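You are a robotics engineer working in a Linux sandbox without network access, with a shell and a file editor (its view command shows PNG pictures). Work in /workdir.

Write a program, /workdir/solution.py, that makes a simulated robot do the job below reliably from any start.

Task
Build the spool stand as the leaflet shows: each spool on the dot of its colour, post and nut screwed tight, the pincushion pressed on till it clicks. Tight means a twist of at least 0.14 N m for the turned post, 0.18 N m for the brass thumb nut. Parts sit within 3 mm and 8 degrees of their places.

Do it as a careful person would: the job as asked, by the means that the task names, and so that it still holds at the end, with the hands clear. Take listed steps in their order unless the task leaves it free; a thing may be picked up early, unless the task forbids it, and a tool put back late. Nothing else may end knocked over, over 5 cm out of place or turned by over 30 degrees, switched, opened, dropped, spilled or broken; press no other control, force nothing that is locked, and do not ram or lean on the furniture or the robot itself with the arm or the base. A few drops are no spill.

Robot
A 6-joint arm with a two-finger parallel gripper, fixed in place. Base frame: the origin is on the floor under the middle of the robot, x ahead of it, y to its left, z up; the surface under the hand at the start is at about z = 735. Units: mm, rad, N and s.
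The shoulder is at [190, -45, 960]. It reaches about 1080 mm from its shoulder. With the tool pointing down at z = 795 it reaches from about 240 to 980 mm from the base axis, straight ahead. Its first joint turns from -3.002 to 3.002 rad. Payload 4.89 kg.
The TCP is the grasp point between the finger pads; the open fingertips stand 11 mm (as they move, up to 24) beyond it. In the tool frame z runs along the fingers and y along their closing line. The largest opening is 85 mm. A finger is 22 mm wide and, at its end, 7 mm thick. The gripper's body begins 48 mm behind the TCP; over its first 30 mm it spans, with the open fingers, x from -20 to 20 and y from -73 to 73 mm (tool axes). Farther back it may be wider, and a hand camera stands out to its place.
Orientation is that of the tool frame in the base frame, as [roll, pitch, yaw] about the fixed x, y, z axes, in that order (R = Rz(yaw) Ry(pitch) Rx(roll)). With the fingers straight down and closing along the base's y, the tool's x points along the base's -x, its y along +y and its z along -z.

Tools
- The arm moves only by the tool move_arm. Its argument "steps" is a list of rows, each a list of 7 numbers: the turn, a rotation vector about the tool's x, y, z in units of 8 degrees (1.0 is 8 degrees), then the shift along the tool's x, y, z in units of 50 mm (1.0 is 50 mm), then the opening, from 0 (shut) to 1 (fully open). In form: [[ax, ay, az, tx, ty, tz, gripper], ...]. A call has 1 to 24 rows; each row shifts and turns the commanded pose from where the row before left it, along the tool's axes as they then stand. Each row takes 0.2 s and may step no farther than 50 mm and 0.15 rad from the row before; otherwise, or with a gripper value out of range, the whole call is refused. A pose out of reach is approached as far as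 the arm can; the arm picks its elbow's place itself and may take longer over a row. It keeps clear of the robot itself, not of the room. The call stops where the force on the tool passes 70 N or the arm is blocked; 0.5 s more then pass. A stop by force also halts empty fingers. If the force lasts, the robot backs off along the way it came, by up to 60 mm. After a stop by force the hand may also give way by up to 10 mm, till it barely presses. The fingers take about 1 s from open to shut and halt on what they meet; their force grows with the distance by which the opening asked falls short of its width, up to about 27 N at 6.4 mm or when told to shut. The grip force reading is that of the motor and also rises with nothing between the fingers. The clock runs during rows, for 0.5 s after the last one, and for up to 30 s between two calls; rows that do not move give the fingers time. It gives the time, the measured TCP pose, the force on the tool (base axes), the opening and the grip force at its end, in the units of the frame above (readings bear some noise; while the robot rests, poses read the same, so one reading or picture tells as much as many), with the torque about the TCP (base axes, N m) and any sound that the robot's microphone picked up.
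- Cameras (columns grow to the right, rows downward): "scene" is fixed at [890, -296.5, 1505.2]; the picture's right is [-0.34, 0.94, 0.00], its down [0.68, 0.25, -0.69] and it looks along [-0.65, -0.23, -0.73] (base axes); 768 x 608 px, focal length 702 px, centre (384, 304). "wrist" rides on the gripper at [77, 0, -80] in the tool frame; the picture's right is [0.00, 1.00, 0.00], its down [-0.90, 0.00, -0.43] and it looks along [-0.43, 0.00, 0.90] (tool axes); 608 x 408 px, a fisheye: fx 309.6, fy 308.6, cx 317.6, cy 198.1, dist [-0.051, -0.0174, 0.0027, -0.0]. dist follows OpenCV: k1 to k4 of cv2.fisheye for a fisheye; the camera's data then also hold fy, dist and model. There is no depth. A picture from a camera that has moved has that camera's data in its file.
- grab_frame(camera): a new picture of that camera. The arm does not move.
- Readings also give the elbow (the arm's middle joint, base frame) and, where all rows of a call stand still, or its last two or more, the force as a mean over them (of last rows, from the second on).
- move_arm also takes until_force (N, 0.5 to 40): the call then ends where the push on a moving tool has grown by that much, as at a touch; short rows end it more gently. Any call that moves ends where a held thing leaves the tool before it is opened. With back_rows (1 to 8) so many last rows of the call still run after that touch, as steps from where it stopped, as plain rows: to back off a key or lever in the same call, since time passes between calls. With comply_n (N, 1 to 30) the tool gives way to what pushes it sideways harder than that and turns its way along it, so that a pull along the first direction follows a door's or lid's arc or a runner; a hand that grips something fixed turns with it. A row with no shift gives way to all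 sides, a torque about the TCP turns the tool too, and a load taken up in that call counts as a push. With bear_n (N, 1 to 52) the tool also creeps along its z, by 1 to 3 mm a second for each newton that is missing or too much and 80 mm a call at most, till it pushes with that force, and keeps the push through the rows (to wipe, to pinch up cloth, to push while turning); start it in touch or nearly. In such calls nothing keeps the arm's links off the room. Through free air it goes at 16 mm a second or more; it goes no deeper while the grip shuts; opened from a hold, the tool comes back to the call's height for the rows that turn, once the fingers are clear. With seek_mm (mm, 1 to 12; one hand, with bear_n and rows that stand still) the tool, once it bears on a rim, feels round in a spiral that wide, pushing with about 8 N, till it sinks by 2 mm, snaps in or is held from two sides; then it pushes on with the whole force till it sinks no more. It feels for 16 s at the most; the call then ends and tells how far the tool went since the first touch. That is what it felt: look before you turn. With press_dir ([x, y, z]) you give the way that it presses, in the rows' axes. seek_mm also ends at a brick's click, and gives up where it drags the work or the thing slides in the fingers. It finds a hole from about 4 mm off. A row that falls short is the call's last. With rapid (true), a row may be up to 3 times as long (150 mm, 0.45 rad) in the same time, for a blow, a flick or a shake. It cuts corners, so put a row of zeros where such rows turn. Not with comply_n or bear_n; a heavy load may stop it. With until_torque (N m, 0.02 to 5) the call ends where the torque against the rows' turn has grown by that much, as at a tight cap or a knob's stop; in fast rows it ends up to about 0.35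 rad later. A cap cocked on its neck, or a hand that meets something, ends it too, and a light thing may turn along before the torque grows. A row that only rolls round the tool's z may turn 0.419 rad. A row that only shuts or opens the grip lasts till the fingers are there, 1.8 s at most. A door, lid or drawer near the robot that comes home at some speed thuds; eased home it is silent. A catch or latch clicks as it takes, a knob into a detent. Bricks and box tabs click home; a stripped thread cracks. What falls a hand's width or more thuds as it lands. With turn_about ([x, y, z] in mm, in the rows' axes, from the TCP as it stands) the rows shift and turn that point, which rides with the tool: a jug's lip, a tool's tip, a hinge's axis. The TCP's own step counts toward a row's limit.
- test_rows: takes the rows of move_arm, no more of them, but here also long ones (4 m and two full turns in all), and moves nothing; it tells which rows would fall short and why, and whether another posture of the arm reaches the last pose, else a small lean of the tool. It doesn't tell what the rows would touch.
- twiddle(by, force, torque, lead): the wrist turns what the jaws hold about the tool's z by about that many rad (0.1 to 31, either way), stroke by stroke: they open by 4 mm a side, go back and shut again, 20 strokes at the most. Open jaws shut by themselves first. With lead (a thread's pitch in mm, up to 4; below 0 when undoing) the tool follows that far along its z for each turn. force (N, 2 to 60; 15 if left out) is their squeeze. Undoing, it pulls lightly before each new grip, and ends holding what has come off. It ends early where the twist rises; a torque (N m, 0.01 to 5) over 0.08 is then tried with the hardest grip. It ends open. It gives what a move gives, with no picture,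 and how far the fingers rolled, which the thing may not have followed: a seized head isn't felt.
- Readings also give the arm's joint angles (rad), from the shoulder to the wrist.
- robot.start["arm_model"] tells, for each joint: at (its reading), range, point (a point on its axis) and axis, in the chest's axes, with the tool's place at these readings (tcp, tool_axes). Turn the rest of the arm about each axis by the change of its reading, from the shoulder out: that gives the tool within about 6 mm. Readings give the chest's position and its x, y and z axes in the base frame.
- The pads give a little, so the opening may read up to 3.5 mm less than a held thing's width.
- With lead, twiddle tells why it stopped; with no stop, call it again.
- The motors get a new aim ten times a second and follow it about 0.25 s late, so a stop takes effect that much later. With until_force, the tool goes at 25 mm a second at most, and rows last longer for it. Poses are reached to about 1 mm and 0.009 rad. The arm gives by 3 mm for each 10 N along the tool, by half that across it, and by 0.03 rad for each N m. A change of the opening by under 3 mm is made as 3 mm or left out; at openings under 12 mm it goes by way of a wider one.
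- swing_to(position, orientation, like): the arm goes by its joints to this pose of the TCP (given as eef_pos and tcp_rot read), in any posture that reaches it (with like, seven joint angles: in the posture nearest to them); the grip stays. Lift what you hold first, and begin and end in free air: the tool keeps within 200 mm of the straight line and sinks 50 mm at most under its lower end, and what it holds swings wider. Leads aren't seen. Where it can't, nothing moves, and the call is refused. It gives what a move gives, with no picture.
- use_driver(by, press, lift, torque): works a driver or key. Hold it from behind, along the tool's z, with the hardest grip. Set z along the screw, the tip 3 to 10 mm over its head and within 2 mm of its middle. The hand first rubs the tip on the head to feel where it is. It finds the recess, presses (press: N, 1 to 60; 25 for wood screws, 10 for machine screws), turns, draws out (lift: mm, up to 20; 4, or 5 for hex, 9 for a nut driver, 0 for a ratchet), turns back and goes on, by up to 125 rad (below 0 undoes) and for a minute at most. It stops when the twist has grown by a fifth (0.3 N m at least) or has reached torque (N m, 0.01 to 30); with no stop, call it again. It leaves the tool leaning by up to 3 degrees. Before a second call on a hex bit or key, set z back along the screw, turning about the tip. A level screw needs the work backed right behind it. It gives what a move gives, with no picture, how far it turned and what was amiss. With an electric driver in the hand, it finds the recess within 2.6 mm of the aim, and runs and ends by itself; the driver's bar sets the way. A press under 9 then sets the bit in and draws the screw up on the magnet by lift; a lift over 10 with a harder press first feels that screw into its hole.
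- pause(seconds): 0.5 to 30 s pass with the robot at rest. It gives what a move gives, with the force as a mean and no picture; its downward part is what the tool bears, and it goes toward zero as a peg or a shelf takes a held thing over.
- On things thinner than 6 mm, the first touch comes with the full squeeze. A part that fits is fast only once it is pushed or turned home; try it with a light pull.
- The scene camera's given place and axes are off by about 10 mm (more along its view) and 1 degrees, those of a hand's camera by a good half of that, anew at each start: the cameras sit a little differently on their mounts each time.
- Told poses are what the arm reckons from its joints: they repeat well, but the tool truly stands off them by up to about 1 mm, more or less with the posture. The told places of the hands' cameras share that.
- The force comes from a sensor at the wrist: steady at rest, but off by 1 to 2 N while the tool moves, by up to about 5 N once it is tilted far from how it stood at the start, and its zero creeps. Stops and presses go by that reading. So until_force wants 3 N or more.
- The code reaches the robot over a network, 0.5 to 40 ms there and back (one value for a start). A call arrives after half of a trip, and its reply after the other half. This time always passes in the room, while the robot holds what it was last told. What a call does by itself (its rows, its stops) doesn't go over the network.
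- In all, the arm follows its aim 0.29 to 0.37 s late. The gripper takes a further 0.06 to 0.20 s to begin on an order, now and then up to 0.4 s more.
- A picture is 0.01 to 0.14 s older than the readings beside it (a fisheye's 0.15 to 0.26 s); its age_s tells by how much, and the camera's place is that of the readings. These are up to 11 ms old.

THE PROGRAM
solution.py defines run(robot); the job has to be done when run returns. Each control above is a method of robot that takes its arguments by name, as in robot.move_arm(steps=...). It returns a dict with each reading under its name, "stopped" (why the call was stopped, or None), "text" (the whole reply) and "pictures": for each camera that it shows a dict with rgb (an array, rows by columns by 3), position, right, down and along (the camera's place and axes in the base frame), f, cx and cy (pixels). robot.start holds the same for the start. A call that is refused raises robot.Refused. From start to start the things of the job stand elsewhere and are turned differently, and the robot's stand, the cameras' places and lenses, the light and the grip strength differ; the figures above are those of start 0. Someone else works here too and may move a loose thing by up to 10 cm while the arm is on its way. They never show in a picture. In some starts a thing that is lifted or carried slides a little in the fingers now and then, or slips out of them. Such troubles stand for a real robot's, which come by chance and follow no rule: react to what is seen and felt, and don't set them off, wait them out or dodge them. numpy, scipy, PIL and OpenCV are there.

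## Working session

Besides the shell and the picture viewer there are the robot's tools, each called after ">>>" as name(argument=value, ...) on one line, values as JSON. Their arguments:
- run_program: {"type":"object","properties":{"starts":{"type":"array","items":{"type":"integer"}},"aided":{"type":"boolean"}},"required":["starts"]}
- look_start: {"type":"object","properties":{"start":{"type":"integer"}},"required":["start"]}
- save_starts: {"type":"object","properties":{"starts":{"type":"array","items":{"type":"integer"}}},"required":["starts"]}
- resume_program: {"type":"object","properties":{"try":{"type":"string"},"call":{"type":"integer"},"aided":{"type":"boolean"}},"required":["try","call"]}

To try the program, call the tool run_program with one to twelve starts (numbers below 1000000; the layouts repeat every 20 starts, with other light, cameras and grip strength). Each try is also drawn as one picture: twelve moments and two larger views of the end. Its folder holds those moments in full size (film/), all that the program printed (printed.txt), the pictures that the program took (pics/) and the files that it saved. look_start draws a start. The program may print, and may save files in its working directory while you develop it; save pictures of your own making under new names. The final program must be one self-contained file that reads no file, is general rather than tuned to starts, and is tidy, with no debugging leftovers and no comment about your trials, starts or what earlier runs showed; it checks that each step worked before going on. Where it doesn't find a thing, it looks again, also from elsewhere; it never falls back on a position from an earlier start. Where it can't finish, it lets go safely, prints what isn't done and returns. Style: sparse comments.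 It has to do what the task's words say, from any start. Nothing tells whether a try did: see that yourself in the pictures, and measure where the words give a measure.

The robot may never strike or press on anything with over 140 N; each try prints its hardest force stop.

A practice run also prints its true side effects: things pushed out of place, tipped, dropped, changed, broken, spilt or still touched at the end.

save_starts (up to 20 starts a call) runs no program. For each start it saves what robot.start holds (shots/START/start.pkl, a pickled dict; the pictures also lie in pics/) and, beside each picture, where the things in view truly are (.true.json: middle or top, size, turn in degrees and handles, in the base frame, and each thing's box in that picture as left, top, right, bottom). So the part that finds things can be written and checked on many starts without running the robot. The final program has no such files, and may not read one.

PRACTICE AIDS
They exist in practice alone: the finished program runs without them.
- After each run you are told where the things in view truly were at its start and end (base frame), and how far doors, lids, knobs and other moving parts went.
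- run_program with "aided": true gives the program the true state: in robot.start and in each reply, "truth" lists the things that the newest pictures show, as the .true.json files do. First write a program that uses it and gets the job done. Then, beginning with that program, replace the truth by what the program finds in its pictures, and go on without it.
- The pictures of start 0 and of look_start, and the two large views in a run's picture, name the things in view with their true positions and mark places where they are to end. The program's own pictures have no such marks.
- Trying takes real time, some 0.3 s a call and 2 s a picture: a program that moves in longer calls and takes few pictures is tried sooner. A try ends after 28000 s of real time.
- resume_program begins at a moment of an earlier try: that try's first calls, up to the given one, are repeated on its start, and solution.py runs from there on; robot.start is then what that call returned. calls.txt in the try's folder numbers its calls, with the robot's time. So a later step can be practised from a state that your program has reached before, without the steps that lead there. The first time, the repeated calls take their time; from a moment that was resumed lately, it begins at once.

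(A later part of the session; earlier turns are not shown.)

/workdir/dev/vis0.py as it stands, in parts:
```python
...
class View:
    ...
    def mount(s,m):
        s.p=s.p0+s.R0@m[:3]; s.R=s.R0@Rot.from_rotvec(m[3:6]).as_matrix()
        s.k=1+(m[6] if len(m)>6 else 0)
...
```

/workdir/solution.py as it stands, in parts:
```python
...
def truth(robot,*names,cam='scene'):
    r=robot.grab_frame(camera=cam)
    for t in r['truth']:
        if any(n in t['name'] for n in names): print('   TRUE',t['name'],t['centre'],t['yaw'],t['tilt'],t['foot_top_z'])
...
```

```bash
cd /workdir; cat > dev/mont.py <<'E'
import sys,cv2,numpy as np
def mont(files,out,cols=3,scale=1.0,label=True):
    ims=[]
    for f in files:
        im=cv2.imread(f) if isinstance(f,str) else f
        if scale!=1: im=cv2.resize(im,None,fx=scale,fy=scale,interpolation=cv2.INTER_AREA if scale<1 else cv2.INTER_CUBIC)
        if label and isinstance(f,str): cv2.putText(im,f.split('/')[-1][:12],(4,14),0,.45,(0,255,255),1)
        ims.append(im)
    h=max(i.shape[0] for i in ims);w=max(i.shape[1] for i in ims)
    rows=(len(ims)+cols-1)//cols
    M=np.zeros((rows*h,cols*w,3),np.uint8)
    for k,i in enumerate(ims): M[k//cols*h:k//cols*h+i.shape[0],k%cols*w:k%cols*w+i.shape[1]]=i
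    cv2.imwrite(out,M)
if __name__=='__main__':
    mont(sys.argv[4:],sys.argv[1],int(sys.argv[2]),float(sys.argv[3]))
E
python dev/mont.py dev/a.png 3 1 runs/016_start1/pics/{234,237,242,247,255,261,266,293,298}_wrist.png
```

```text
(no output)
```

View /workdir/dev/a.png

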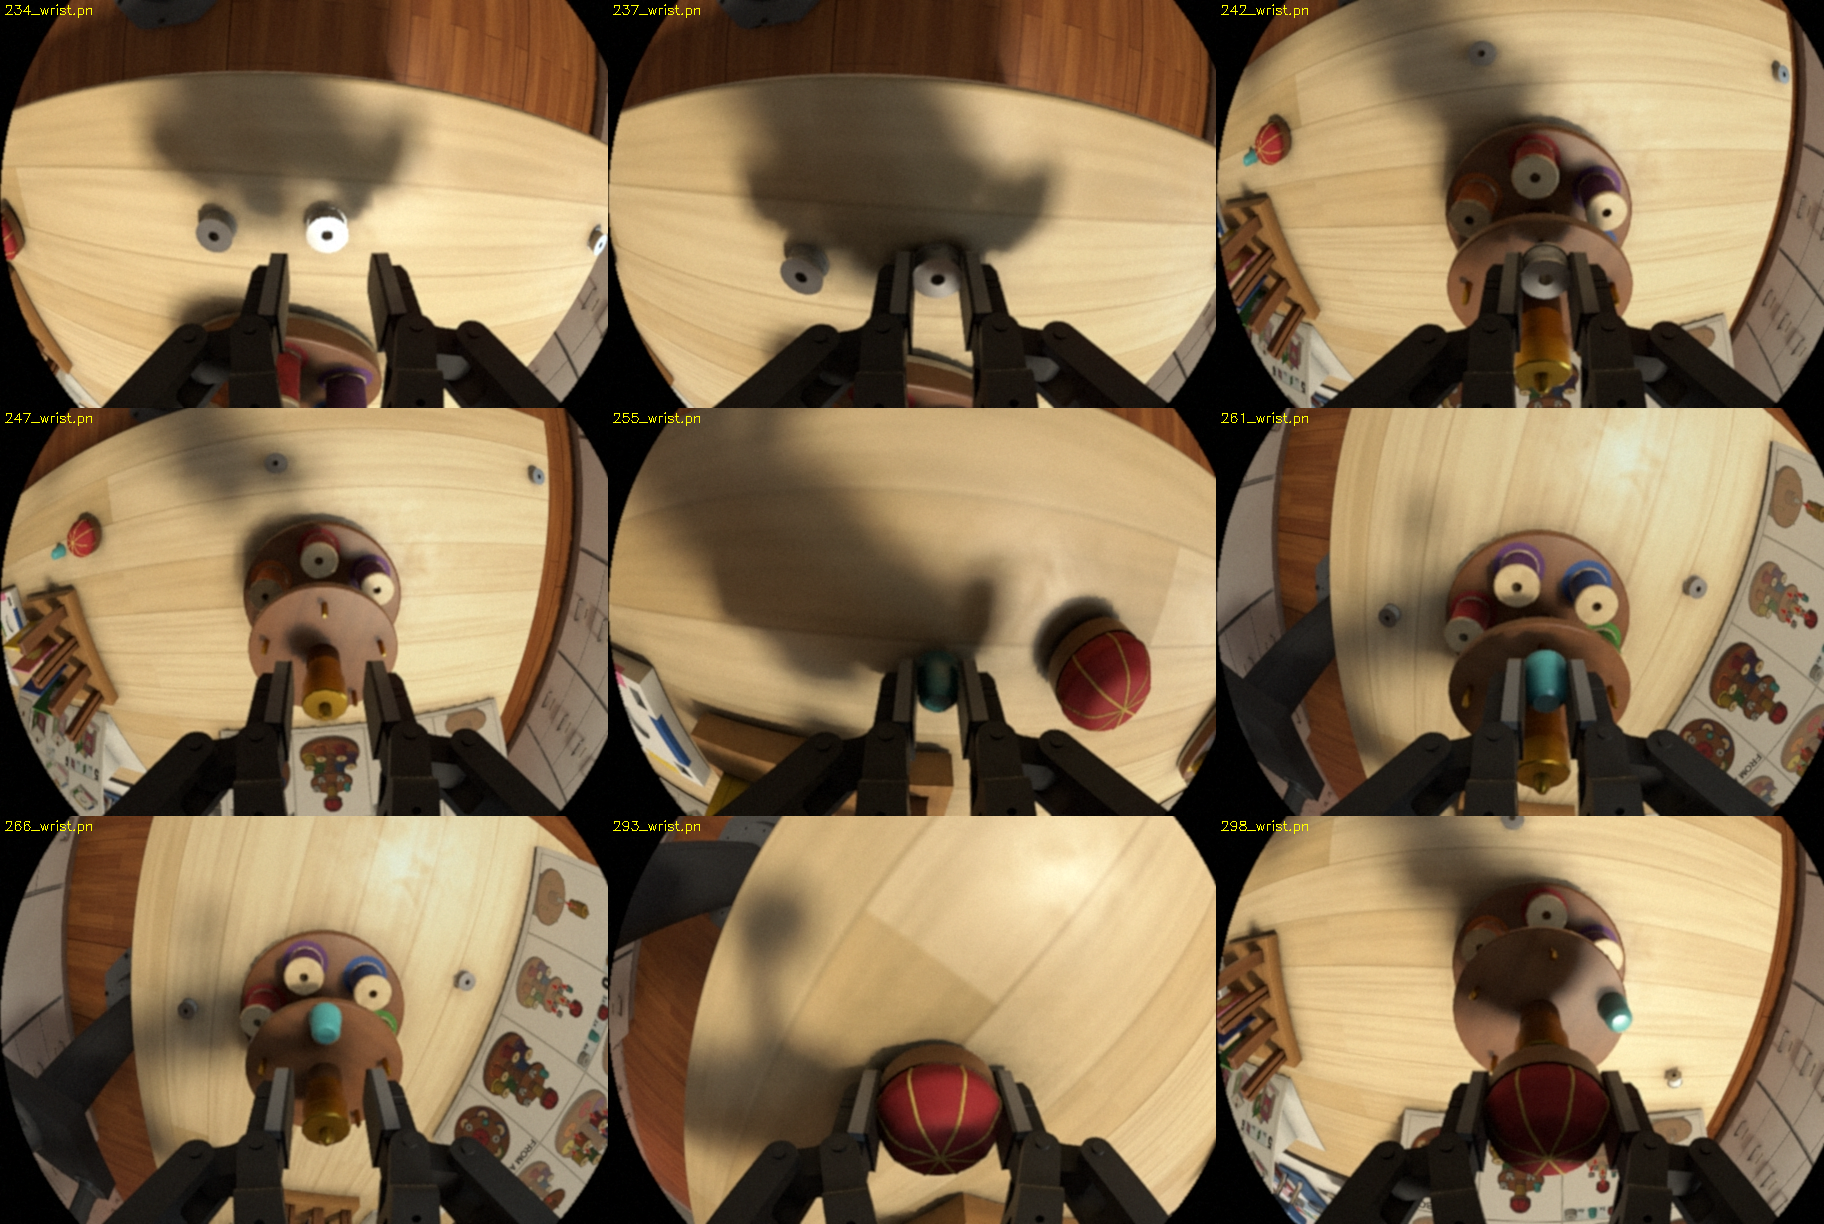

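View /workdir/dev/leaf.png

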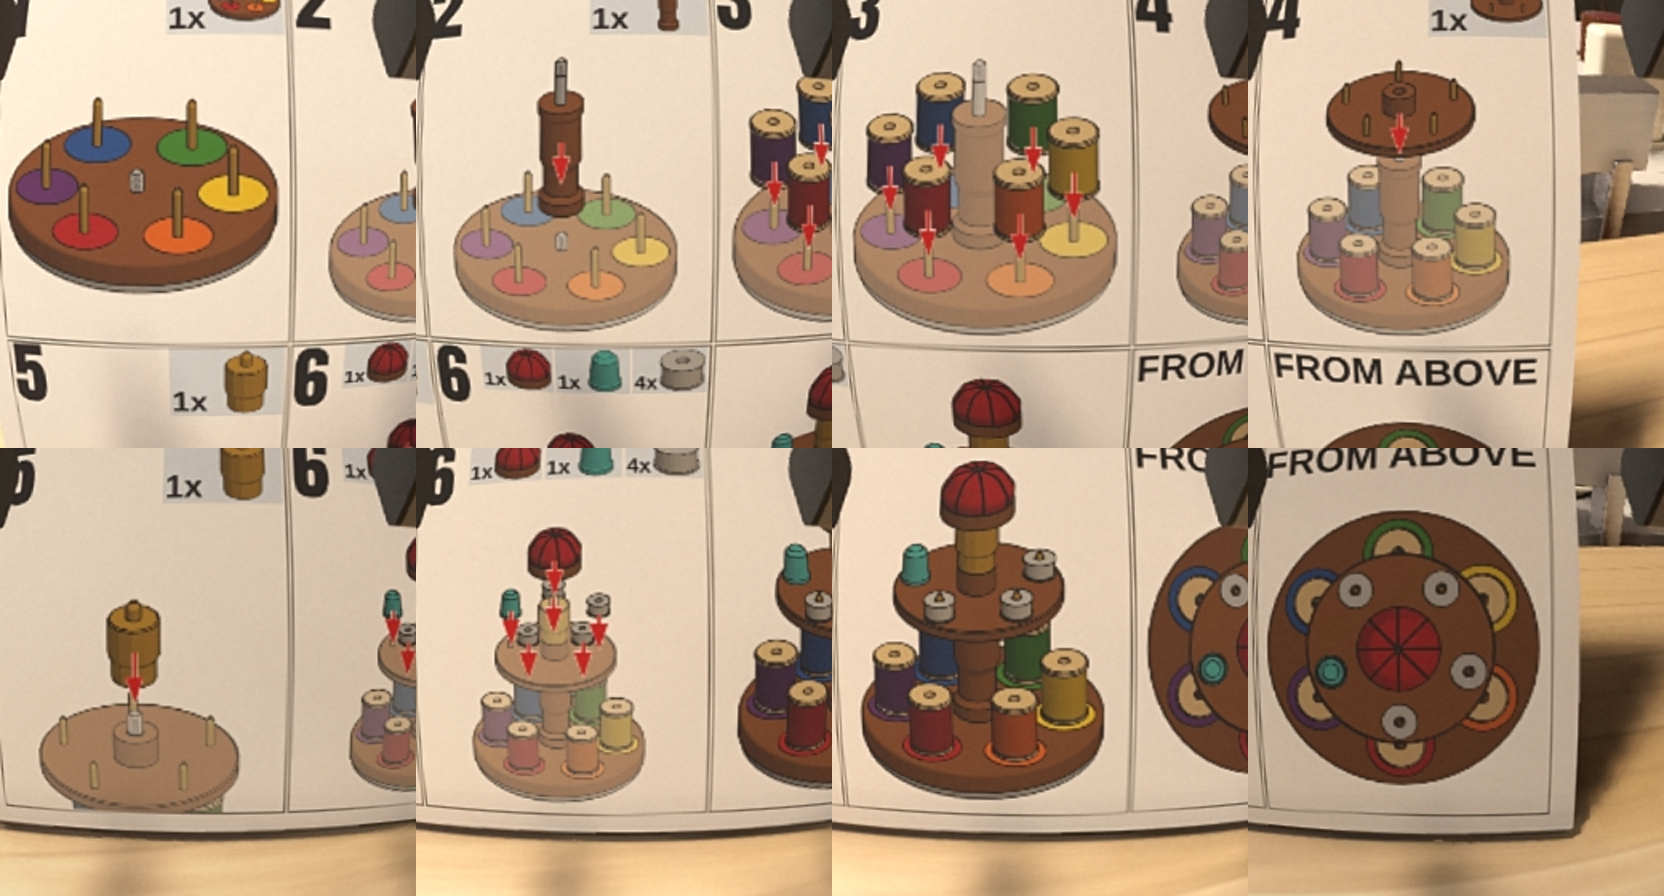

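```bash
cd /workdir; python - <<'E'
import json,numpy as np
for s in range(20):
    T={}
    th=json.load(open(f'shots/{s}/pics/000_scene.true.json'))['things']+json.load(open(f'shots/{s}/pics/000_wrist.true.json'))['things']
    seen=[]
    for t in th:
        k=(t['name'],tuple(t['centre']))
        if k not in seen: seen.append(k)
    import pickle
    st=pickle.load(open(f'shots/{s}/start.pkl','rb'))
    print(s,st['eef_pos'],st['tcp_rot'],len(seen),[(n.split()[-1][:4],int(c[0]),int(c[1])) for n,c in seen if 'spool' not in n or 'stand' in n])
E
```

```text
0 [16.6, -530.3, 1041.0] [3.138, -0.009, -3.138] 16 [('tier', 159, -562), ('bobb', 613, -647), ('bobb', 412, -356), ('bobb', 240, -439), ('bobb', 537, -493), ('thim', 187, -644), ('post', 41, -641), ('nut', 304, -366), ('top', 153, -380), ('post', -15, -520)]
1 [389.5, -417.2, 1007.5] [3.141, 0.0, -3.14] 16 [('tier', 194, -614), ('bobb', 474, -440), ('bobb', 709, -446), ('bobb', 416, -446), ('bobb', 518, -723), ('thim', 93, -489), ('post', 294, -449), ('nut', 331, -729), ('top', 167, -480), ('foot', 450, -585)]
2 [431.2, -187.7, 1059.0] [3.142, 0.0, 3.141] 15 [('tier', 141, -432), ('bobb', 393, -413), ('bobb', 386, -369), ('bobb', 473, -670), ('bobb', 513, -778), ('thim', 347, -655), ('post', 109, -665), ('nut', 175, -619), ('top', 256, -394)]
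3 [-87.5, -770.9, 1027.7] [3.141, 0.0, 3.142] 16 [('tier', 123, -520), ('bobb', 337, -339), ('bobb', 421, -343), ('bobb', 285, -360), ('bobb', 390, -300), ('thim', 128, -404), ('post', 230, -656), ('nut', 12, -315), ('top', 91, -322), ('post', -65, -620)]
4 [231.9, -475.5, 1070.9] [3.142, 0.0, 3.142] 16 [('tier', 150, -396), ('bobb', 438, -638), ('bobb', 651, -382), ('bobb', 576, -434), ('bobb', 547, -352), ('thim', 191, -559), ('post', 346, -302), ('nut', 284, -508), ('top', 265, -324), ('post', 35, -470)]
5 [431.6, -388.8, 1008.8] [-3.14, 0.0, -3.14] 16 [('tier', 283, -563), ('bobb', 612, -780), ('bobb', 572, -545), ('bobb', 624, -491), ('bobb', 440, -467), ('thim', 472, -744), ('post', 154, -584), ('nut', 196, -745), ('top', 296, -452), ('foot', 450, -585)]
6 [410.2, -235.8, 995.0] [3.14, 0.002, -3.141] 16 [('tier', 237, -528), ('bobb', 636, -550), ('bobb', 351, -341), ('bobb', 642, -661), ('bobb', 624, -505), ('thim', 240, -301), ('post', 207, -399), ('nut', 126, -563), ('top', 209, -637), ('foot', 400, -485)]
7 [369.0, -278.7, 1029.2] [3.141, 0.0, 3.141] 16 [('tier', 156, -540), ('bobb', 443, -319), ('bobb', 514, -626), ('bobb', 454, -377), ('bobb', 549, -496), ('thim', 532, -376), ('post', 161, -368), ('nut', 266, -349), ('top', 167, -673), ('foot', 400, -485)]
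8 [316.7, -383.2, 1023.1] [3.142, 0.002, 3.142] 16 [('tier', 209, -587), ('bobb', 397, -448), ('bobb', 310, -526), ('bobb', 645, -657), ('bobb', 559, -611), ('thim', 397, -721), ('post', 236, -710), ('nut', 335, -673), ('top', 218, -464), ('foot', 450, -585)]
9 [172.9, -573.0, 1003.2] [3.14, 0.0, 3.141] 16 [('tier', 315, -590), ('bobb', 358, -427), ('bobb', 617, -678), ('bobb', 609, -401), ('bobb', 684, -723), ('thim', 481, -472), ('post', 195, -727), ('nut', 351, -495), ('top', 173, -445), ('post', 135, -570)]
10 [445.7, -440.1, 1086.5] [-3.142, 0.0, 3.141] 16 [('tier', 156, -495), ('bobb', 372, -355), ('bobb', 594, -534), ('bobb', 268, -358), ('bobb', 313, -335), ('thim', 39, -552), ('post', 138, -646), ('nut', 178, -341), ('top', 96, -373), ('foot', 350, -485)]
11 [219.6, -452.9, 1077.2] [-3.142, 0.002, -3.142] 16 [('tier', 237, -620), ('bobb', 686, -648), ('bobb', 565, -564), ('bobb', 607, -435), ('bobb', 644, -793), ('thim', 199, -775), ('post', 167, -840), ('nut', 286, -755), ('top', 226, -493), ('post', 85, -620)]
12 [458.9, -371.8, 1086.9] [3.141, 0.0, 3.141] 16 [('tier', 197, -482), ('bobb', 662, -453), ('bobb', 462, -354), ('bobb', 624, -380), ('bobb', 708, -343), ('thim', 577, -464), ('post', 290, -625), ('nut', 452, -677), ('top', 338, -356), ('foot', 450, -535)]
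13 [459.6, -385.6, 1082.8] [3.141, 0.002, -3.14] 16 [('tier', 182, -559), ('bobb', 666, -459), ('bobb', 521, -713), ('bobb', 618, -610), ('bobb', 523, -619), ('thim', 296, -655), ('post', 147, -706), ('nut', 30, -460), ('top', 217, -417), ('foot', 400, -535)]
14 [449.3, -319.4, 1058.7] [-3.14, -0.002, -3.14] 16 [('tier', 206, -517), ('bobb', 688, -608), ('bobb', 679, -506), ('bobb', 623, -579), ('bobb', 558, -607), ('thim', 425, -356), ('post', 306, -652), ('nut', 101, -395), ('top', 329, -360), ('foot', 450, -485)]
15 [153.2, -562.8, 1030.5] [-3.14, 0.0, -3.141] 16 [('tier', 110, -582), ('bobb', 431, -662), ('bobb', 212, -447), ('bobb', 363, -700), ('bobb', 408, -574), ('thim', 319, -429), ('post', 18, -807), ('nut', 148, -716), ('top', 122, -425), ('post', -65, -570)]
16 [478.0, -163.7, 1049.9] [-3.142, 0.0, 3.141] 16 [('tier', 200, -536), ('bobb', 536, -358), ('bobb', 651, -302), ('bobb', 706, -339), ('bobb', 610, -359), ('thim', 134, -393), ('post', 469, -328), ('nut', 220, -322), ('top', 591, -296), ('foot', 450, -485)]
17 [483.2, -403.0, 977.6] [-3.141, 0.0, -3.141] 16 [('tier', 108, -585), ('bobb', 420, -441), ('bobb', 497, -568), ('bobb', 239, -534), ('bobb', 477, -402), ('thim', 331, -768), ('post', 491, -642), ('nut', 92, -790), ('top', 174, -437), ('foot', 350, -585)]
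18 [481.4, -314.6, 1000.5] [3.142, 0.0, -3.141] 16 [('tier', 58, -488), ('bobb', 451, -436), ('bobb', 384, -449), ('bobb', 497, -683), ('bobb', 149, -490), ('thim', 557, -409), ('post', 110, -703), ('nut', 302, -752), ('top', 27, -721), ('foot', 300, -585)]
19 [182.2, -405.1, 994.4] [3.142, -0.002, -3.14] 16 [('tier', 183, -488), ('bobb', 385, -396), ('bobb', 246, -578), ('bobb', 521, -394), ('bobb', 614, -442), ('thim', 562, -395), ('post', 256, -703), ('nut', 26, -720), ('top', 63, -407), ('post', -15, -520)]
```

```bash
cd /workdir; python dev/mont.py dev/a.png 5 .62 $(for i in $(seq 0 19); do echo shots/$i/pics/000_wrist.png; done); python - <<'E'
import pickle,numpy as np
st=pickle.load(open('/workdir/shots/1/start.pkl','rb'))
print(st.keys());
for k,v in st['arm_model'].items(): print(k,np.round(v,3).tolist() if not isinstance(v,str) else v)
print({k:v for k,v in st['pictures']['scene'].items() if k!='rgb'})
print({k:v for k,v in st['pictures']['wrist'].items() if k!='rgb'})
print(st['text'])
E
```

```text
dict_keys(['stopped', 'text', 'time_s', 'eef_pos', 'tcp_rot', 'force', 'torque', 'gripper_width', 'grasp_force', 'joint angles', 'elbow', 'chest position', 'chest axes', 'pictures', 'arm_model'])
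at [-1.157, 0.108, 0.0, 1.809, 1.917, 1.571, -1.158]
range [[-2.967, 2.967], [-1.658, 1.955], [0.0, 0.0], [0.035, 2.862], [-1.152, 4.765], [-2.967, 2.967], [-3.054, 3.054]]
point [[60.0, 0.0, 0.0], [186.3, 55.5, 0.0], [186.3, 55.5, 0.0], [84.8, -39.1, 422.5], [233.1, -376.7, 289.5], [349.4, -325.6, 289.5], [389.6, -417.2, 189.5]]
axis [[0.0, 0.0, 1.0], [0.916, 0.402, 0.0], [0.0, 0.0, 0.0], [0.916, 0.402, 0.0], [-0.916, -0.402, 0.0], [-0.402, 0.916, -0.0], [-0.0, -0.001, -1.0]]Traceback (most recent call last):
  File "<stdin>", line 4, in <module>
    return _wrapfunc(a, 'round', decimals=decimals, out=out)
    return _wrapit(obj, method, *args, **kwds)
    result = getattr(arr, method)(*args, **kwds)
numpy._core._exceptions._UFuncOutputCastingError: Cannot cast ufunc 'multiply' output from dtype('float64') to dtype('bool') with casting rule 'same_kind'
```

View /workdir/dev/a.png

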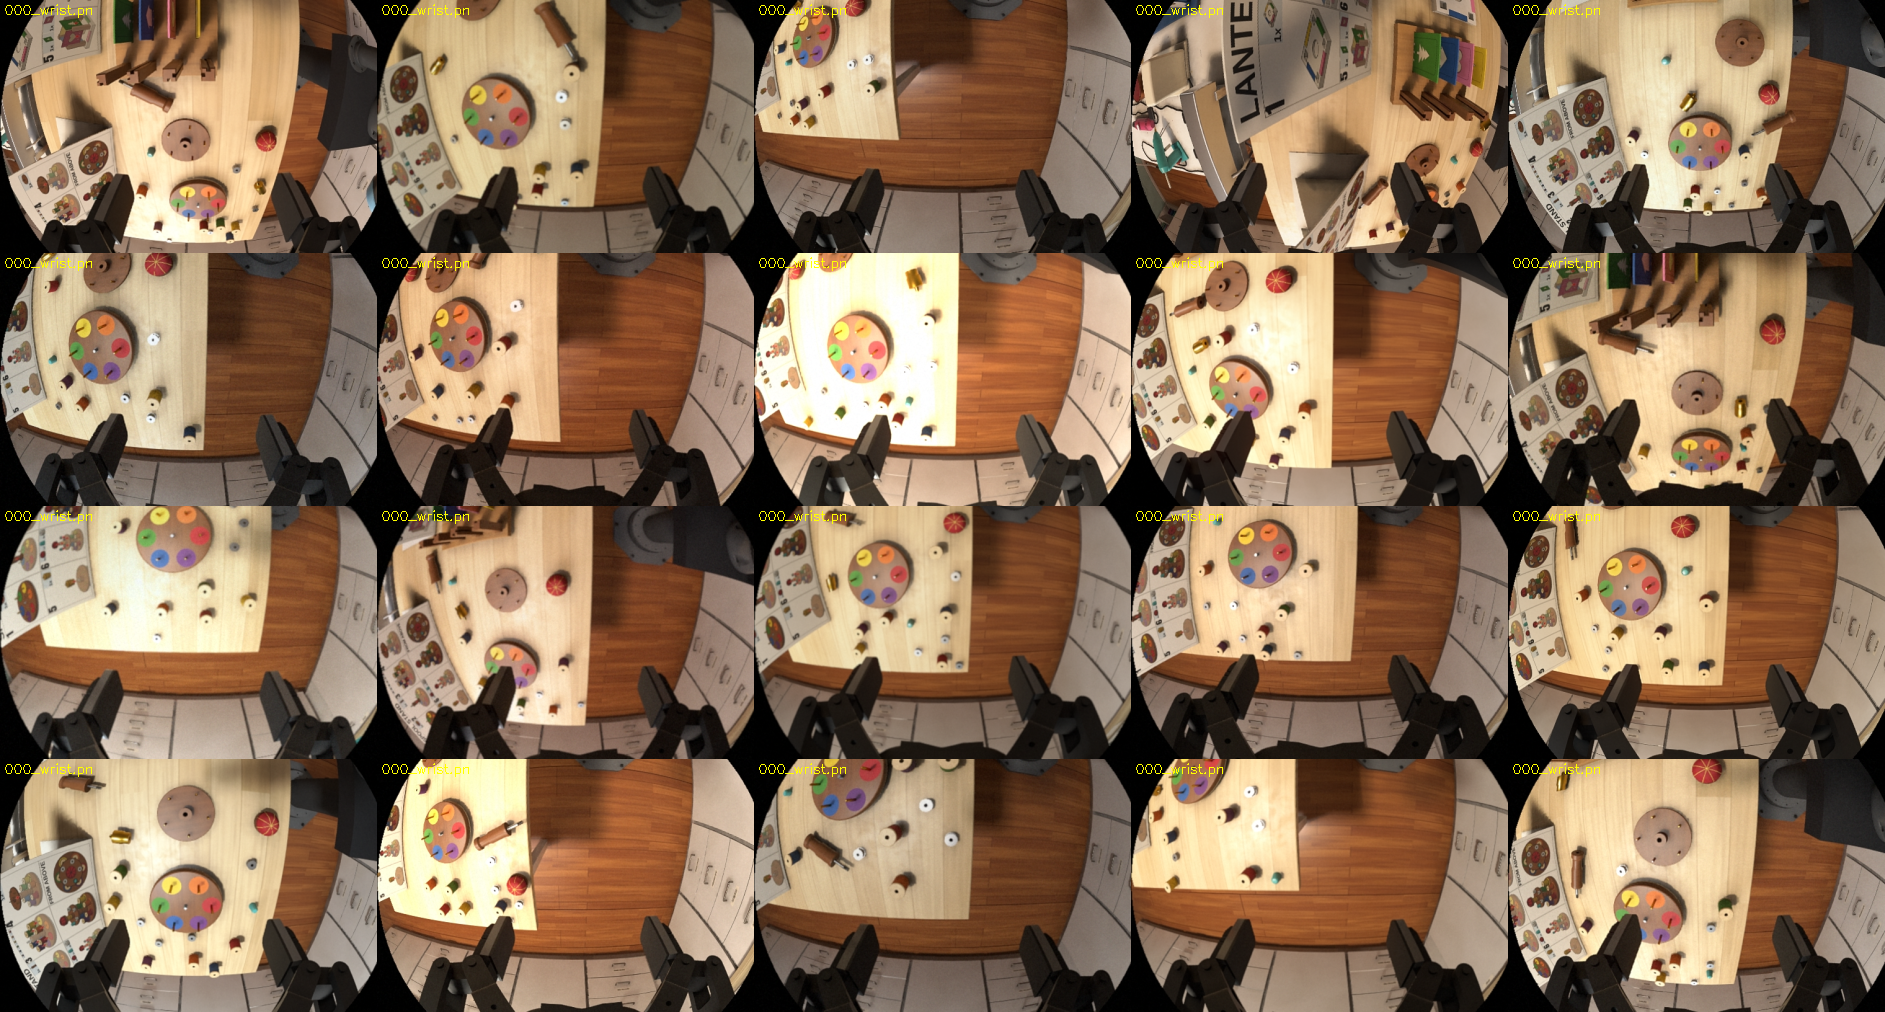

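```bash
mkdir -p /workdir/src; cd /workdir; cat > src/a_head.py <<'E'
"""Builds the spool stand: post, spools, upper tier, nut, bobbins, thimble, pincushion.

Lengths are in mm and angles in rad. A hand pose is (x, y, z, yaw, tilt).
"""
import cv2
import numpy as np
from scipy import ndimage
from scipy.optimize import least_squares

PI = np.pi
UP = np.array([0.0, 0.0, 1.0])
NOMINAL_TABLE = 735.0


class Trouble(Exception):
    """A step went wrong in a way that calls for another attempt."""


def turn(vector):
    return cv2.Rodrigues(np.asarray(vector, float))[0]


def turn_between(a, b):
    """Rotation vector, in the axes of a, that takes a to b."""
    return cv2.Rodrigues(a.T @ b)[0].ravel()


def hand_axes(yaw, tilt):
    """A positive tilt leans the hand toward the yaw's direction, with the camera on top."""
    return turn([0, 0, yaw]) @ turn([0, tilt, 0]) @ np.diag([-1.0, 1.0, -1.0])


def heading(angle):
    angle = np.asarray(angle, float)
    return np.stack([np.cos(angle), np.sin(angle), 0 * angle], -1)


def wrap(angle, period=2 * PI):
    return (angle + period / 2) % period - period / 2


def norm(v):
    return np.linalg.norm(v, axis=-1)


def unit(v):
    return v / (norm(v)[..., None] + 1e-9)

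E
cat > src/b_view.py <<'E'

# ---------------------------------------------------------------- pictures

def chroma(rgb):
    """Log ratios red/green and blue/green; a colour cast only shifts them."""
    log = np.log(np.asarray(rgb, np.float32) + 6)
    return np.stack([log[..., 0] - log[..., 1], log[..., 2] - log[..., 1]], -1)


def pick(image, uv):
    """Bilinear samples of an image at pixel positions of any shape."""
    flat = np.asarray(uv, np.float32).reshape(-1, 2)
    grid = np.resize(flat, (len(flat) // 1024 + 1, 1024, 2))
    out = cv2.remap(image, grid, None, cv2.INTER_LINEAR, borderMode=cv2.BORDER_REPLICATE)
    return out.reshape(-1, *image.shape[2:])[:len(flat)].reshape(uv.shape[:-1] + image.shape[2:])


class View:
    """A picture and the geometry between it and the room."""

    def __init__(self, picture, mount=np.zeros(6)):
        self.rgb = cv2.GaussianBlur(picture["rgb"].astype(np.float32), (0, 0), 0.7)
        self.focal = np.array([picture["f"], picture.get("fy", picture["f"])])
        self.middle = np.array([picture["cx"], picture["cy"]])
        self.lens = picture["dist"] if picture.get("model") == "fisheye" else None
        u, _, v = np.linalg.svd(np.array([picture[k] for k in ("right", "down", "along")]).T)
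        self.told = np.array(picture["position"], float), u @ v
        self.remount(mount)

    def remount(self, mount):
        place, axes = self.told
        self.place, self.axes = place + axes @ mount[:3], axes @ turn(mount[3:])

    def bend(self, angle):
        k, a2 = self.lens, angle * angle
        return 1 + a2 * (k[0] + a2 * (k[1] + a2 * k[2]))

    def pixel(self, points):
        q = (points - self.place) @ self.axes
        if self.lens is None:
            return self.middle + self.focal * q[..., :2] / np.maximum(q[..., 2:], 1)
        off = np.hypot(q[..., 0], q[..., 1]) + 1e-9
        angle = np.minimum(np.arctan2(off, q[..., 2]), 1.5)
        return self.middle + self.focal * q[..., :2] * (angle * self.bend(angle) / off)[..., None]

    def ray(self, uv):
        xy = (np.asarray(uv, float) - self.middle) / self.focal
        angle = radius = norm(xy) + 1e-9
        for _ in range(10):
            angle = radius / self.bend(angle)
        side = xy * (np.sin(angle) / radius)[..., None]
        return np.concatenate([side, np.cos(angle)[..., None]], -1) @ self.axes.T

    def at_height(self, uv, z):
        ray = self.ray(uv)
        return self.place + ray * ((z - self.place[2]) / np.minimum(ray[..., 2], -0.05))[..., None]

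    def framed(self, uv):
        size = np.array(self.rgb.shape[1::-1])
        return ((uv > 1) & (uv < size - 2)).all(-1)

E
cat > dev/t_foot.py <<'E'
import pickle,json,time
exec(open('src/a_head.py').read()+open('src/b_view.py').read())
def feet(s):
    for c in('scene','wrist'):
        for t in json.load(open(f'shots/{s}/pics/000_{c}.true.json'))['things']:
            if t['name'].endswith('foot'): return t['centre']
np.set_printoptions(precision=2,suppress=True,linewidth=200)
for s in range(20):
    st=pickle.load(open(f'shots/{s}/start.pkl','rb'));F=feet(s)
    if s<3: print({k:v for k,v in st['pictures']['scene'].items() if k!='rgb'},st['pictures']['wrist'].get('model'))
    if F is None: continue
    v=View(st['pictures']['wrist'])
    P=np.array([F[0],F[1],759])+55*heading(PI/2+np.arange(6)*PI/3)
    ring=P[:,None]+11*heading(np.arange(12)*PI/6)
    c=np.median(chroma(pick(v.rgb,v.pixel(ring))),1)
    w=np.median(chroma(pick(v.rgb,v.pixel(np.array([F[0],F[1],759])+22*heading(np.arange(12)*PI/6)))),0)
    t=np.median(pick(v.rgb,v.pixel(np.array([F[0],F[1],735])+110*heading(np.arange(36)*PI/18))),0)
    print(s,F[2],(c-w).ravel(),w,t,chroma(t),st['pictures']['scene'].get('model'))
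E
python dev/t_foot.py
```

```text
{'position': array([ 890. , -296.5, 1505.2]), 'right': array([-0.34,  0.94,  0.  ]), 'down': array([ 0.68,  0.25, -0.69]), 'along': array([-0.65, -0.23, -0.73]), 'f': 701.5, 'cx': 384.0, 'cy': 304.0, 'age_s': 0.053} fisheye
{'position': array([ 968.8, -350.8, 1509.3]), 'right': array([-0.29,  0.96,  0.  ]), 'down': array([ 0.73,  0.22, -0.64]), 'along': array([-0.62, -0.19, -0.77]), 'f': 644.5, 'cx': 384.0, 'cy': 304.0, 'age_s': 0.044} fisheye
1 763.0 [ 0.6   0.15  0.32 -0.34 -0.08 -0.72 -0.55 -0.43 -0.44  0.55  0.13  0.57] [ 0.23 -0.25] [219.29 195.66 147.67] [ 0.11 -0.27] None
{'position': array([ 918.6, -135.4, 1443.8]), 'right': array([-0.46,  0.89,  0.  ]), 'down': array([ 0.56,  0.29, -0.77]), 'along': array([-0.69, -0.36, -0.63]), 'f': 774.5, 'cx': 384.0, 'cy': 304.0, 'age_s': 0.094} fisheye
5 763.0 [ 0.68  0.23  0.31 -0.4  -0.13 -0.79 -0.71 -0.46 -0.6   0.64  0.13  0.68] [ 0.24 -0.21] [217.58 198.32 161.86] [ 0.09 -0.2 ] None
6 763.0 [ 0.53  0.24  0.21 -0.27 -0.09 -0.58 -0.4  -0.35 -0.4   0.52  0.06  0.65] [ 0.39 -0.32] [236.02 193.08 142.72] [ 0.2  -0.29] None
7 763.0 [ 0.45  0.21 -0.05 -0.38 -0.26 -0.52 -0.62 -0.44 -0.52  0.58  0.17  0.64] [ 0.26 -0.27] [254.55 254.57 247.76] [-0.   -0.03] None
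8 763.0 [ 0.55  0.13  0.15 -0.22 -0.17 -0.37 -0.56 -0.42 -0.33  0.5   0.13  0.55] [ 0.28 -0.23] [253.94 236.89 187.32] [ 0.07 -0.23] None
10 763.0 [ 0.7   0.23  0.23 -0.31 -0.2  -0.49 -0.6  -0.4  -0.49  0.57  0.11  0.63] [ 0.25 -0.24] [226.05 207.76 165.16] [ 0.08 -0.22] None
12 763.0 [ 0.61  0.08  0.33 -0.39 -0.07 -0.71 -0.54 -0.48 -0.38  0.48  0.15  0.47] [ 0.22 -0.18] [228.58 202.67 157.67] [ 0.12 -0.24] None
13 763.0 [ 0.64  0.14  0.36 -0.39 -0.06 -0.83 -0.58 -0.45 -0.43  0.5   0.13  0.51] [ 0.26 -0.18] [241.22 203.77 158.24] [ 0.16 -0.24] None
14 763.0 [ 0.64  0.11  0.34 -0.41 -0.08 -0.71 -0.57 -0.49 -0.46  0.49  0.18  0.51] [ 0.23 -0.21] [238.66 207.74 155.77] [ 0.14 -0.28] None
16 763.0 [ 0.53  0.27  0.03 -0.28 -0.35 -0.46 -0.69 -0.37 -0.58  0.66  0.07  0.69] [ 0.37 -0.35] [254.14 252.31 197.48] [ 0.01 -0.24] None
17 763.0 [ 0.63  0.28  0.03 -0.05 -0.17 -0.76 -0.78 -0.4  -0.65  0.65  0.04  0.69] [ 0.35 -0.26] [199.98 173.89 135.3 ] [ 0.14 -0.24] None
18 763.0 [ 0.6   0.31  0.1  -0.61 -0.1  -0.27 -0.77 -0.37 -0.66  0.7   0.01  0.72] [ 0.41 -0.38] [251.32 217.51 162.09] [ 0.14 -0.28] None
```

```bash
cd /workdir; cat > src/c_foot.py <<'E'

# ---------------------------------------------------------------- the foot

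FOOT_TOP, FOOT_RADIUS, DOT_RING, DOT_RADIUS = 23.7, 78.0, 55.0, 20.0
DOTS = {"red": (0.60, 0.20), "orange": (0.25, -0.35), "yellow": (-0.12, -0.65),
        "green": (-0.60, -0.43), "blue": (-0.48, 0.56), "purple": (0.12, 0.60)}


def spot_foot(view, near, span):
    """Best match for the ring of coloured dots: (score, x, y, direction of the red dot)."""
    cell = 4.0
    xs = np.arange(-span, span + 1, cell)
    floor = np.stack(np.meshgrid(near[0] + xs, near[1] + xs, NOMINAL_TABLE + FOOT_TOP,
                                 indexing="ij"), -1)[:, :, 0]
    uv = view.pixel(floor)
    tint = chroma(pick(view.rgb, uv)) * view.framed(uv)[..., None]
    reach = np.arange(-18, 19) * cell
    patch = np.stack(np.meshgrid(reach, reach, 0.0, indexing="ij"), -1)[:, :, 0]
    disc = (norm(patch) < 72).astype(np.float32)
    spread = (cv2.filter2D(tint * tint, -1, disc)
              - cv2.filter2D(tint, -1, disc) ** 2 / disc.sum()).sum(-1)
    best = (0.0, 0.0, 0.0, 0.0)
    for red in np.arange(24) * PI / 12:
        model = np.zeros(disc.shape + (2,), np.float32)
        for k, colour in enumerate(DOTS.values()):
            model[norm(patch - DOT_RING * heading(red + k * PI / 3)) < DOT_RADIUS] = colour
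        model = (model - model[disc > 0].mean(0)) * disc[..., None]
        match = sum(cv2.filter2D(tint[..., i], -1, model[..., i]) for i in range(2))
        match /= np.sqrt((spread + 0.02 * disc.sum()) * (model ** 2).sum())
        at = np.unravel_index(match.argmax(), match.shape)
        best = max(best, (float(match[at]), *floor[at][:2], red))
    return best

E
cat > dev/t_foot.py <<'E'
import pickle,json,time
exec(open('src/a_head.py').read()+open('src/b_view.py').read()+open('src/c_foot.py').read())
np.set_printoptions(precision=2,suppress=True,linewidth=200)
for s in range(20):
    st=pickle.load(open(f'shots/{s}/start.pkl','rb'));t=time.time()
    print(s,*[np.array(spot_foot(View(st['pictures'][c]),st['eef_pos'],700)) for c in ('wrist','scene')],round(time.time()-t,1))
E
python dev/t_foot.py
```

```text
0 [   0.84  360.6  -526.3     1.57] [   0.87  340.6  -526.3     1.57] 0.6
1 [   0.89  457.5  -581.2     1.57] [   0.89  437.5  -609.2     1.57] 0.6
2 [   0.87  299.2  -539.7     1.57] [   0.87  323.2  -519.7     1.57] 0.6
3 [   0.58 -179.5  -534.9     2.62] [   0.88  288.5  -498.9     1.57] 0.6
4 [   0.88  403.9  -487.5     1.57] [   0.9   383.9  -487.5     1.57] 0.6
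5 [   0.89  451.6  -588.8     1.57] [   0.91  431.6  -572.8     1.57] 0.6
6 [   0.85  402.2  -471.8     1.57] [   0.87  394.2  -491.8     1.57] 0.6
7 [   0.85  401.   -482.7     1.57] [   0.89  381.   -490.7     1.57] 0.6
8 [   0.84  448.7  -595.2     1.57] [   0.84  456.7  -591.2     1.57] 0.6
9 [   0.87  476.9  -585.      1.57] [   0.88  488.9  -593.      1.57] 0.6
10 [   0.88  349.7  -492.1     1.57] [   0.86  353.7  -496.1     1.57] 0.6
11 [   0.69  451.6  -628.9     1.57] [   0.87  439.6  -656.9     1.57] 0.6
12 [   0.9   442.9  -539.8     1.57] [   0.89  454.9  -543.8     1.57] 0.6
13 [   0.89  395.6  -541.6     1.57] [   0.89  407.6  -525.6     1.57] 0.6
14 [   0.87  453.3  -487.4     1.57] [   0.87  441.3  -495.4     1.57] 0.6
15 [   0.89  301.2  -586.8     1.57] [   0.88  289.2  -602.8     1.57] 0.6
16 [   0.86  446.   -479.7     1.57] [   0.88  434.   -475.7     1.57] 0.6
17 [   0.67  347.2  -591.      1.57] [   0.88  335.2  -579.      1.57] 0.6
18 [   0.53  297.4  -594.6     1.57] [   0.85  301.4  -602.6     1.57] 0.6
19 [   0.74  342.2  -529.1     1.57] [   0.89  330.2  -545.1     1.57] 0.6
```

```bash
cd /workdir; cat > src/f_arm.py <<'E'

# ---------------------------------------------------------------- the arm

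def fingertip(opening):
    """How far the fingertips stand beyond the TCP."""
    return float(np.interp(opening, [0, 35, 48, 65, 85], [24, 23.5, 21.5, 18, 11]))


def pose_of(place, yaw, tilt=0.0):
    return np.array([*place, yaw, tilt], float)


class Arm:
    """Moves the hand between poses and knows which poses the joints allow."""

    def __init__(self, robot):
        self.robot, self.reading = robot, robot.start
        self.opening = 85.0
        model = robot.start["arm_model"]
        chest, origin = np.array(robot.start["chest axes"]).T, robot.start["chest position"]
        self.used = [i for i, (low, high) in enumerate(model["range"]) if high > low]
        self.rest, self.limits = (np.array(model[k])[self.used] for k in ("at", "range"))
        self.pivots = np.array(model["point"])[self.used] @ chest.T + origin
        self.shafts = np.array(model["axis"])[self.used] @ chest.T
        self.tool = chest @ model["tcp"] + origin, chest @ np.array(model["tool_axes"]).T
        self.sync()

    def measured(self):
        roll, pitch, yaw = self.reading["tcp_rot"]
        axes = turn([0, 0, yaw]) @ turn([0, pitch, 0]) @ turn([roll, 0, 0])
        return np.array(self.reading["eef_pos"], float), axes

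    def sync(self, frame=None):
        self.place, self.axes = frame or self.measured()
        joints, axes = self.reading["joint angles"], self.axes
        about = joints[0] - joints[-1]
        yaw = about + wrap(np.arctan2(-axes[0, 1], axes[1, 1]) - about)
        self.pose = pose_of(self.place, yaw, np.arctan2(axes[2, 0], -axes[2, 2]))

    def chain(self, joints):
        axes, shift, pivots, shafts = np.eye(3), np.zeros(3), [], []
        for pivot, shaft, angle in zip(self.pivots, self.shafts, joints - self.rest):
            pivots.append(axes @ pivot + shift)
            shafts.append(axes @ shaft)
            step = turn(shaft * angle)
            shift, axes = shift + axes @ (pivot - step @ pivot), axes @ step
        return axes @ self.tool[0] + shift, axes @ self.tool[1], np.array(pivots), np.array(shafts)

    def posture(self, pose):
        """Where the joints lie at this pose, or None if it is out of reach."""
        now, then = pose[:2] - self.pivots[0, :2], self.tool[0][:2] - self.pivots[0, :2]
        joints = self.rest.copy()
        joints[0] += wrap(np.arctan2(now[1], now[0]) - np.arctan2(then[1], then[0]))
        joints[-1] = joints[0] - pose[3]
        if abs(joints[-1]) > 3.8:
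            return None
        goal = hand_axes(*pose[3:])
        for _ in range(25):
            place, axes, pivots, shafts = self.chain(joints)
            error = np.r_[pose[:3] - place, 200 * axes @ turn_between(axes, goal)]
            if error @ error < 4:
                spare = np.minimum(joints - self.limits[:, 0], self.limits[:, 1] - joints)
                return pivots if spare.min() > 0.05 and spare[2] > 0.25 else None
            jacobian = np.c_[np.cross(shafts, place - pivots), 200 * shafts].T
            step = np.linalg.solve(jacobian.T @ jacobian + 25 * np.eye(6), jacobian.T @ error)
            joints += step * min(1, 0.5 / np.abs(step).max())
        return None

    def rows(self, goal, step):
        start, rows = self.pose, []
        swing = np.hypot(*(goal - start)[3:])
        count = int(max(norm(goal[:3] - start[:3]) / step, swing / 0.13)) + 1
        for i in range(1, count + 1):
            pose = start + (goal - start) * i / count
            axes = hand_axes(*pose[3:])
            rows.append([*turn_between(self.axes, axes) / np.radians(8),
                         *(pose[:3] - self.place) @ self.axes / 50, self.opening / 85])
            self.place, self.axes, self.pose = pose[:3], axes, pose
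        return [[float(v) for v in row] for row in rows]

    def move(self, *goals, step=40.0, **guards):
        """Go through the poses. Returns why the arm stopped short, or None."""
        rows = [row for goal in goals for row in self.rows(np.asarray(goal, float), step)]
        for i in range(0, len(rows), 24):
            self.reading = self.robot.move_arm(steps=rows[i:i + 24], **guards)
            short = "out of reach" in self.reading["text"] and "out of reach"
            if self.reading["stopped"] or short:
                self.sync()
                return self.reading["stopped"] or short
        return None

    def shift(self, by, **options):
        return self.move(self.pose + np.r_[by, 0, 0], **options)

    def grip(self, opening):
        self.opening = float(np.clip(opening, 0, 85))
        self.reading = self.robot.move_arm(steps=[[0.0] * 6 + [self.opening / 85]])
        return self.width

    def wait(self, seconds=0.5):
        self.reading = self.robot.pause(seconds=seconds)

    @property
    def width(self):
        return self.reading["gripper_width"]

E
cat > dev/collect.py <<'E'

import pickle
def run(robot):
    arm=Arm(robot);log=[]
    sc,x,y,red=max(spot_foot(View(p),arm.place,700) for p in robot.start['pictures'].values())
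    F=np.array([x,y,759.]);truth={}
    def shot(tag):
        arm.wait(.5);r=robot.grab_frame(camera='wrist');arm.reading=r
        for t in r['truth']: truth[t['name'],tuple(t['centre'])]=t
        log.append((tag,r['pictures']['wrist'],{k:v for k,v in r.items() if k!='pictures'},arm.pose.copy()))
    def camat(c,yaw,tilt): return pose_of(c-hand_axes(yaw,tilt)@[77,0,-80],yaw,tilt)
    arm.opening=0
    arm.move(pose_of([*arm.place[:2],1060],0))
    for dx,dy in ((-260,120),(-260,-100),(0,-100),(240,-100),(240,120),(0,120)):
        c=np.array([x+dx,y+dy,1130.])
        while arm.posture(camat(c,-PI/2,.25)) is None: c[:2]*=.96
        print(dx,dy,c-F,arm.move(camat(c,-PI/2,.25)));shot('survey')
    sc,x,y,red=spot_foot(View(log[-1][1]),F,150);F[:2]=x,y
    arm.opening=85
    for yaw,tilt in ((-1.57,.6),(-3.6,0),(-2.1,-.35),(-.5,0),(1.1,0.1)):
        ax=hand_axes(yaw,tilt);p=camat(F-200*ax@[-.35,0,.937],yaw,tilt)
        print(yaw,arm.posture(p) is not None,arm.move(p));shot('cal')
    arm.move(pose_of([*F[:2],1000],0))
    T=[t for t in truth.values() if any(n in t['name'] for n in('wooden spool','bobbin','thimble','turned post','thumb nut','upper tier','pincushion'))]
    T.sort(key=lambda t:np.arctan2(t['centre'][1]-F[1],t['centre'][0]-F[0]))
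    arm.opening=44
    for t in T:
        c=np.array(t['centre']);yaw=-PI/2 if c[0]>F[0]-200 or c[1]<F[1]-120 else -2.6
        z=900 if c[0]<F[0]-230 else 860
        arm.move(pose_of([*arm.place[:2],950],arm.pose[3]),pose_of([*c[:2],950],yaw),pose_of([*c[:2],z],yaw));shot(t['name'])
    pickle.dump((log,list(truth.values())),open('log.pkl','wb'))
    print('n',len(T))
E
cat src/a_head.py src/b_view.py src/c_foot.py src/f_arm.py dev/collect.py > solution.py
```

```text
(no output)
```

>>> run_program(starts=[7,0], aided=true)

```text
start 7: the program ran to its end; ended at 102 s after 81 calls; force stops 0; side effects: none; picture: runs/017_start7/film.png
truly, at the start (base frame, mm): red wooden spool middle [585.0, -410.0, 755.0], turned 167.0 degrees; orange wooden spool middle [529.0, -435.0, 755.0], turned -154.0 degrees; yellow wooden spool middle [636.0, -754.0, 755.0], turned -71.0 degrees; green wooden spool middle [579.0, -585.0, 755.0], turned 13.0 degrees; blue wooden spool middle [625.0, -340.0, 755.0], turned 137.0 degrees; purple wooden spool middle [347.0, -324.0, 755.0], turned 151.0 degrees; upper tier middle [156.0, -540.0, 747.0], turned -5.0 degrees; wound steel bobbin middle [443.0, -319.0, 741.0], turned -141.0 degrees; wound steel bobbin middle [514.0, -626.0, 741.0], turned 70.0 degrees; wound steel bobbin middle [454.0, -377.0, 741.0], turned 32.0 degrees; wound steel bobbin middle [549.0, -496.0, 741.0], turned 149.0 degrees; china thimble middle [532.0, -376.0, 747.0], turned -10.0 degrees; turned post middle [161.0, -368.0, 750.0], turned 176.0 degrees; brass thumb nut middle [266.0, -349.0, 749.0], turned -162.0 degrees; pincushion top middle [167.0, -673.0, 754.0], turned -180.0 degrees; stand foot middle [400.0, -485.0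, 763.0], turned 180.0 degrees
truly, at the end (base frame, mm): red wooden spool middle [585.0, -410.0, 755.0], turned 167.0 degrees; orange wooden spool middle [529.0, -435.0, 755.0], turned -154.0 degrees; yellow wooden spool middle [636.0, -754.0, 755.0], turned -71.0 degrees; green wooden spool middle [579.0, -585.0, 755.0], turned 13.0 degrees; blue wooden spool middle [625.0, -340.0, 755.0], turned 137.0 degrees; purple wooden spool middle [347.0, -324.0, 755.0], turned 151.0 degrees; upper tier middle [156.0, -540.0, 747.0], turned -5.0 degrees; wound steel bobbin middle [443.0, -319.0, 741.0], turned -141.0 degrees; wound steel bobbin middle [514.0, -626.0, 741.0], turned 70.0 degrees; wound steel bobbin middle [454.0, -377.0, 741.0], turned 32.0 degrees; wound steel bobbin middle [549.0, -496.0, 741.0], turned 149.0 degrees; china thimble middle [532.0, -376.0, 747.0], turned -10.0 degrees; turned post middle [161.0, -368.0, 750.0], turned 176.0 degrees; brass thumb nut middle [266.0, -349.0, 749.0], turned -162.0 degrees; pincushion top middle [167.0, -673.0, 754.0], turned -180.0 degrees; grooved post middle [35.0, -470.0, 806.0], turned 180.0 degrees
-260 120 [-260.  120.  371.] None
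-260 -100 [-260. -100.  371.] None
0 -100 [   0. -100.  371.] None
240 -100 [191.3136  -53.68912 371.     ] None
240 120 [240. 120. 371.] None
0 120 [  0. 120. 371.] None
-1.57 True None
-3.6 True None
-2.1 True None
-0.5 True None
1.1 True None
n 15

start 0: the program ran to its end; ended at 102 s after 80 calls; force stops 0; side effects: none; picture: runs/017_start0/film.png
truly, at the start (base frame, mm): red wooden spool middle [479.0, -517.0, 755.0], turned 24.0 degrees; orange wooden spool middle [318.0, -690.0, 755.0], turned 39.0 degrees; yellow wooden spool middle [494.0, -411.0, 755.0], turned 90.0 degrees; green wooden spool middle [466.0, -464.0, 755.0], turned 6.0 degrees; blue wooden spool middle [566.0, -421.0, 755.0], turned 162.0 degrees; purple wooden spool middle [497.0, -671.0, 755.0], turned 86.0 degrees; upper tier middle [159.0, -562.0, 747.0], turned -177.0 degrees; wound steel bobbin middle [613.0, -647.0, 741.0], turned 156.0 degrees; wound steel bobbin middle [412.0, -356.0, 741.0], turned -22.0 degrees; wound steel bobbin middle [240.0, -439.0, 741.0], turned -104.0 degrees; wound steel bobbin middle [537.0, -493.0, 741.0], turned 101.0 degrees; china thimble middle [187.0, -644.0, 747.0], turned 92.0 degrees; turned post middle [41.0, -641.0, 750.0], turned -29.0 degrees; brass thumb nut middle [304.0, -366.0, 749.0], turned 32.0 degrees; pincushion top middle [153.0, -380.0, 754.0], turned -91.0 degrees; grooved post middle [-15.0, -520.0, 806.0], turned 180.0 degrees
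truly, at the end (base frame, mm): red wooden spool middle [479.0, -517.0, 755.0], turned 24.0 degrees; orange wooden spool middle [318.0, -690.0, 755.0], turned 39.0 degrees; yellow wooden spool middle [494.0, -411.0, 755.0], turned 90.0 degrees; green wooden spool middle [466.0, -464.0, 755.0], turned 6.0 degrees; blue wooden spool middle [566.0, -421.0, 755.0], turned 162.0 degrees; purple wooden spool middle [497.0, -671.0, 755.0], turned 86.0 degrees; upper tier middle [159.0, -562.0, 747.0], turned -177.0 degrees; wound steel bobbin middle [613.0, -647.0, 741.0], turned 156.0 degrees; wound steel bobbin middle [412.0, -356.0, 741.0], turned -22.0 degrees; wound steel bobbin middle [240.0, -439.0, 741.0], turned -104.0 degrees; wound steel bobbin middle [537.0, -493.0, 741.0], turned 101.0 degrees; china thimble middle [187.0, -644.0, 747.0], turned 92.0 degrees; turned post middle [41.0, -641.0, 750.0], turned -29.0 degrees; brass thumb nut middle [304.0, -366.0, 749.0], turned 32.0 degrees; pincushion top middle [153.0, -380.0, 754.0], turned -91.0 degrees; grooved post middle [-15.0, -520.0, 806.0], turned 180.0 degrees
-260 120 [-260.  120.  371.] None
-260 -100 [-260. -100.  371.] None
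0 -100 [   0. -100.  371.] None
240 -100 [194.48096 -50.89808 371.     ] None
240 120 [240. 120. 371.] None
0 120 [  0. 120. 371.] None
-1.57 True None
-3.6 True None
-2.1 True None
-0.5 True None
1.1 True None
n 15
```

```bash
cd /workdir; python dev/mont.py dev/a.png 4 .78 $(ls runs/017_start7/pics/*wrist.png | sed -n 2,21p)
```

```text
(no output)
```

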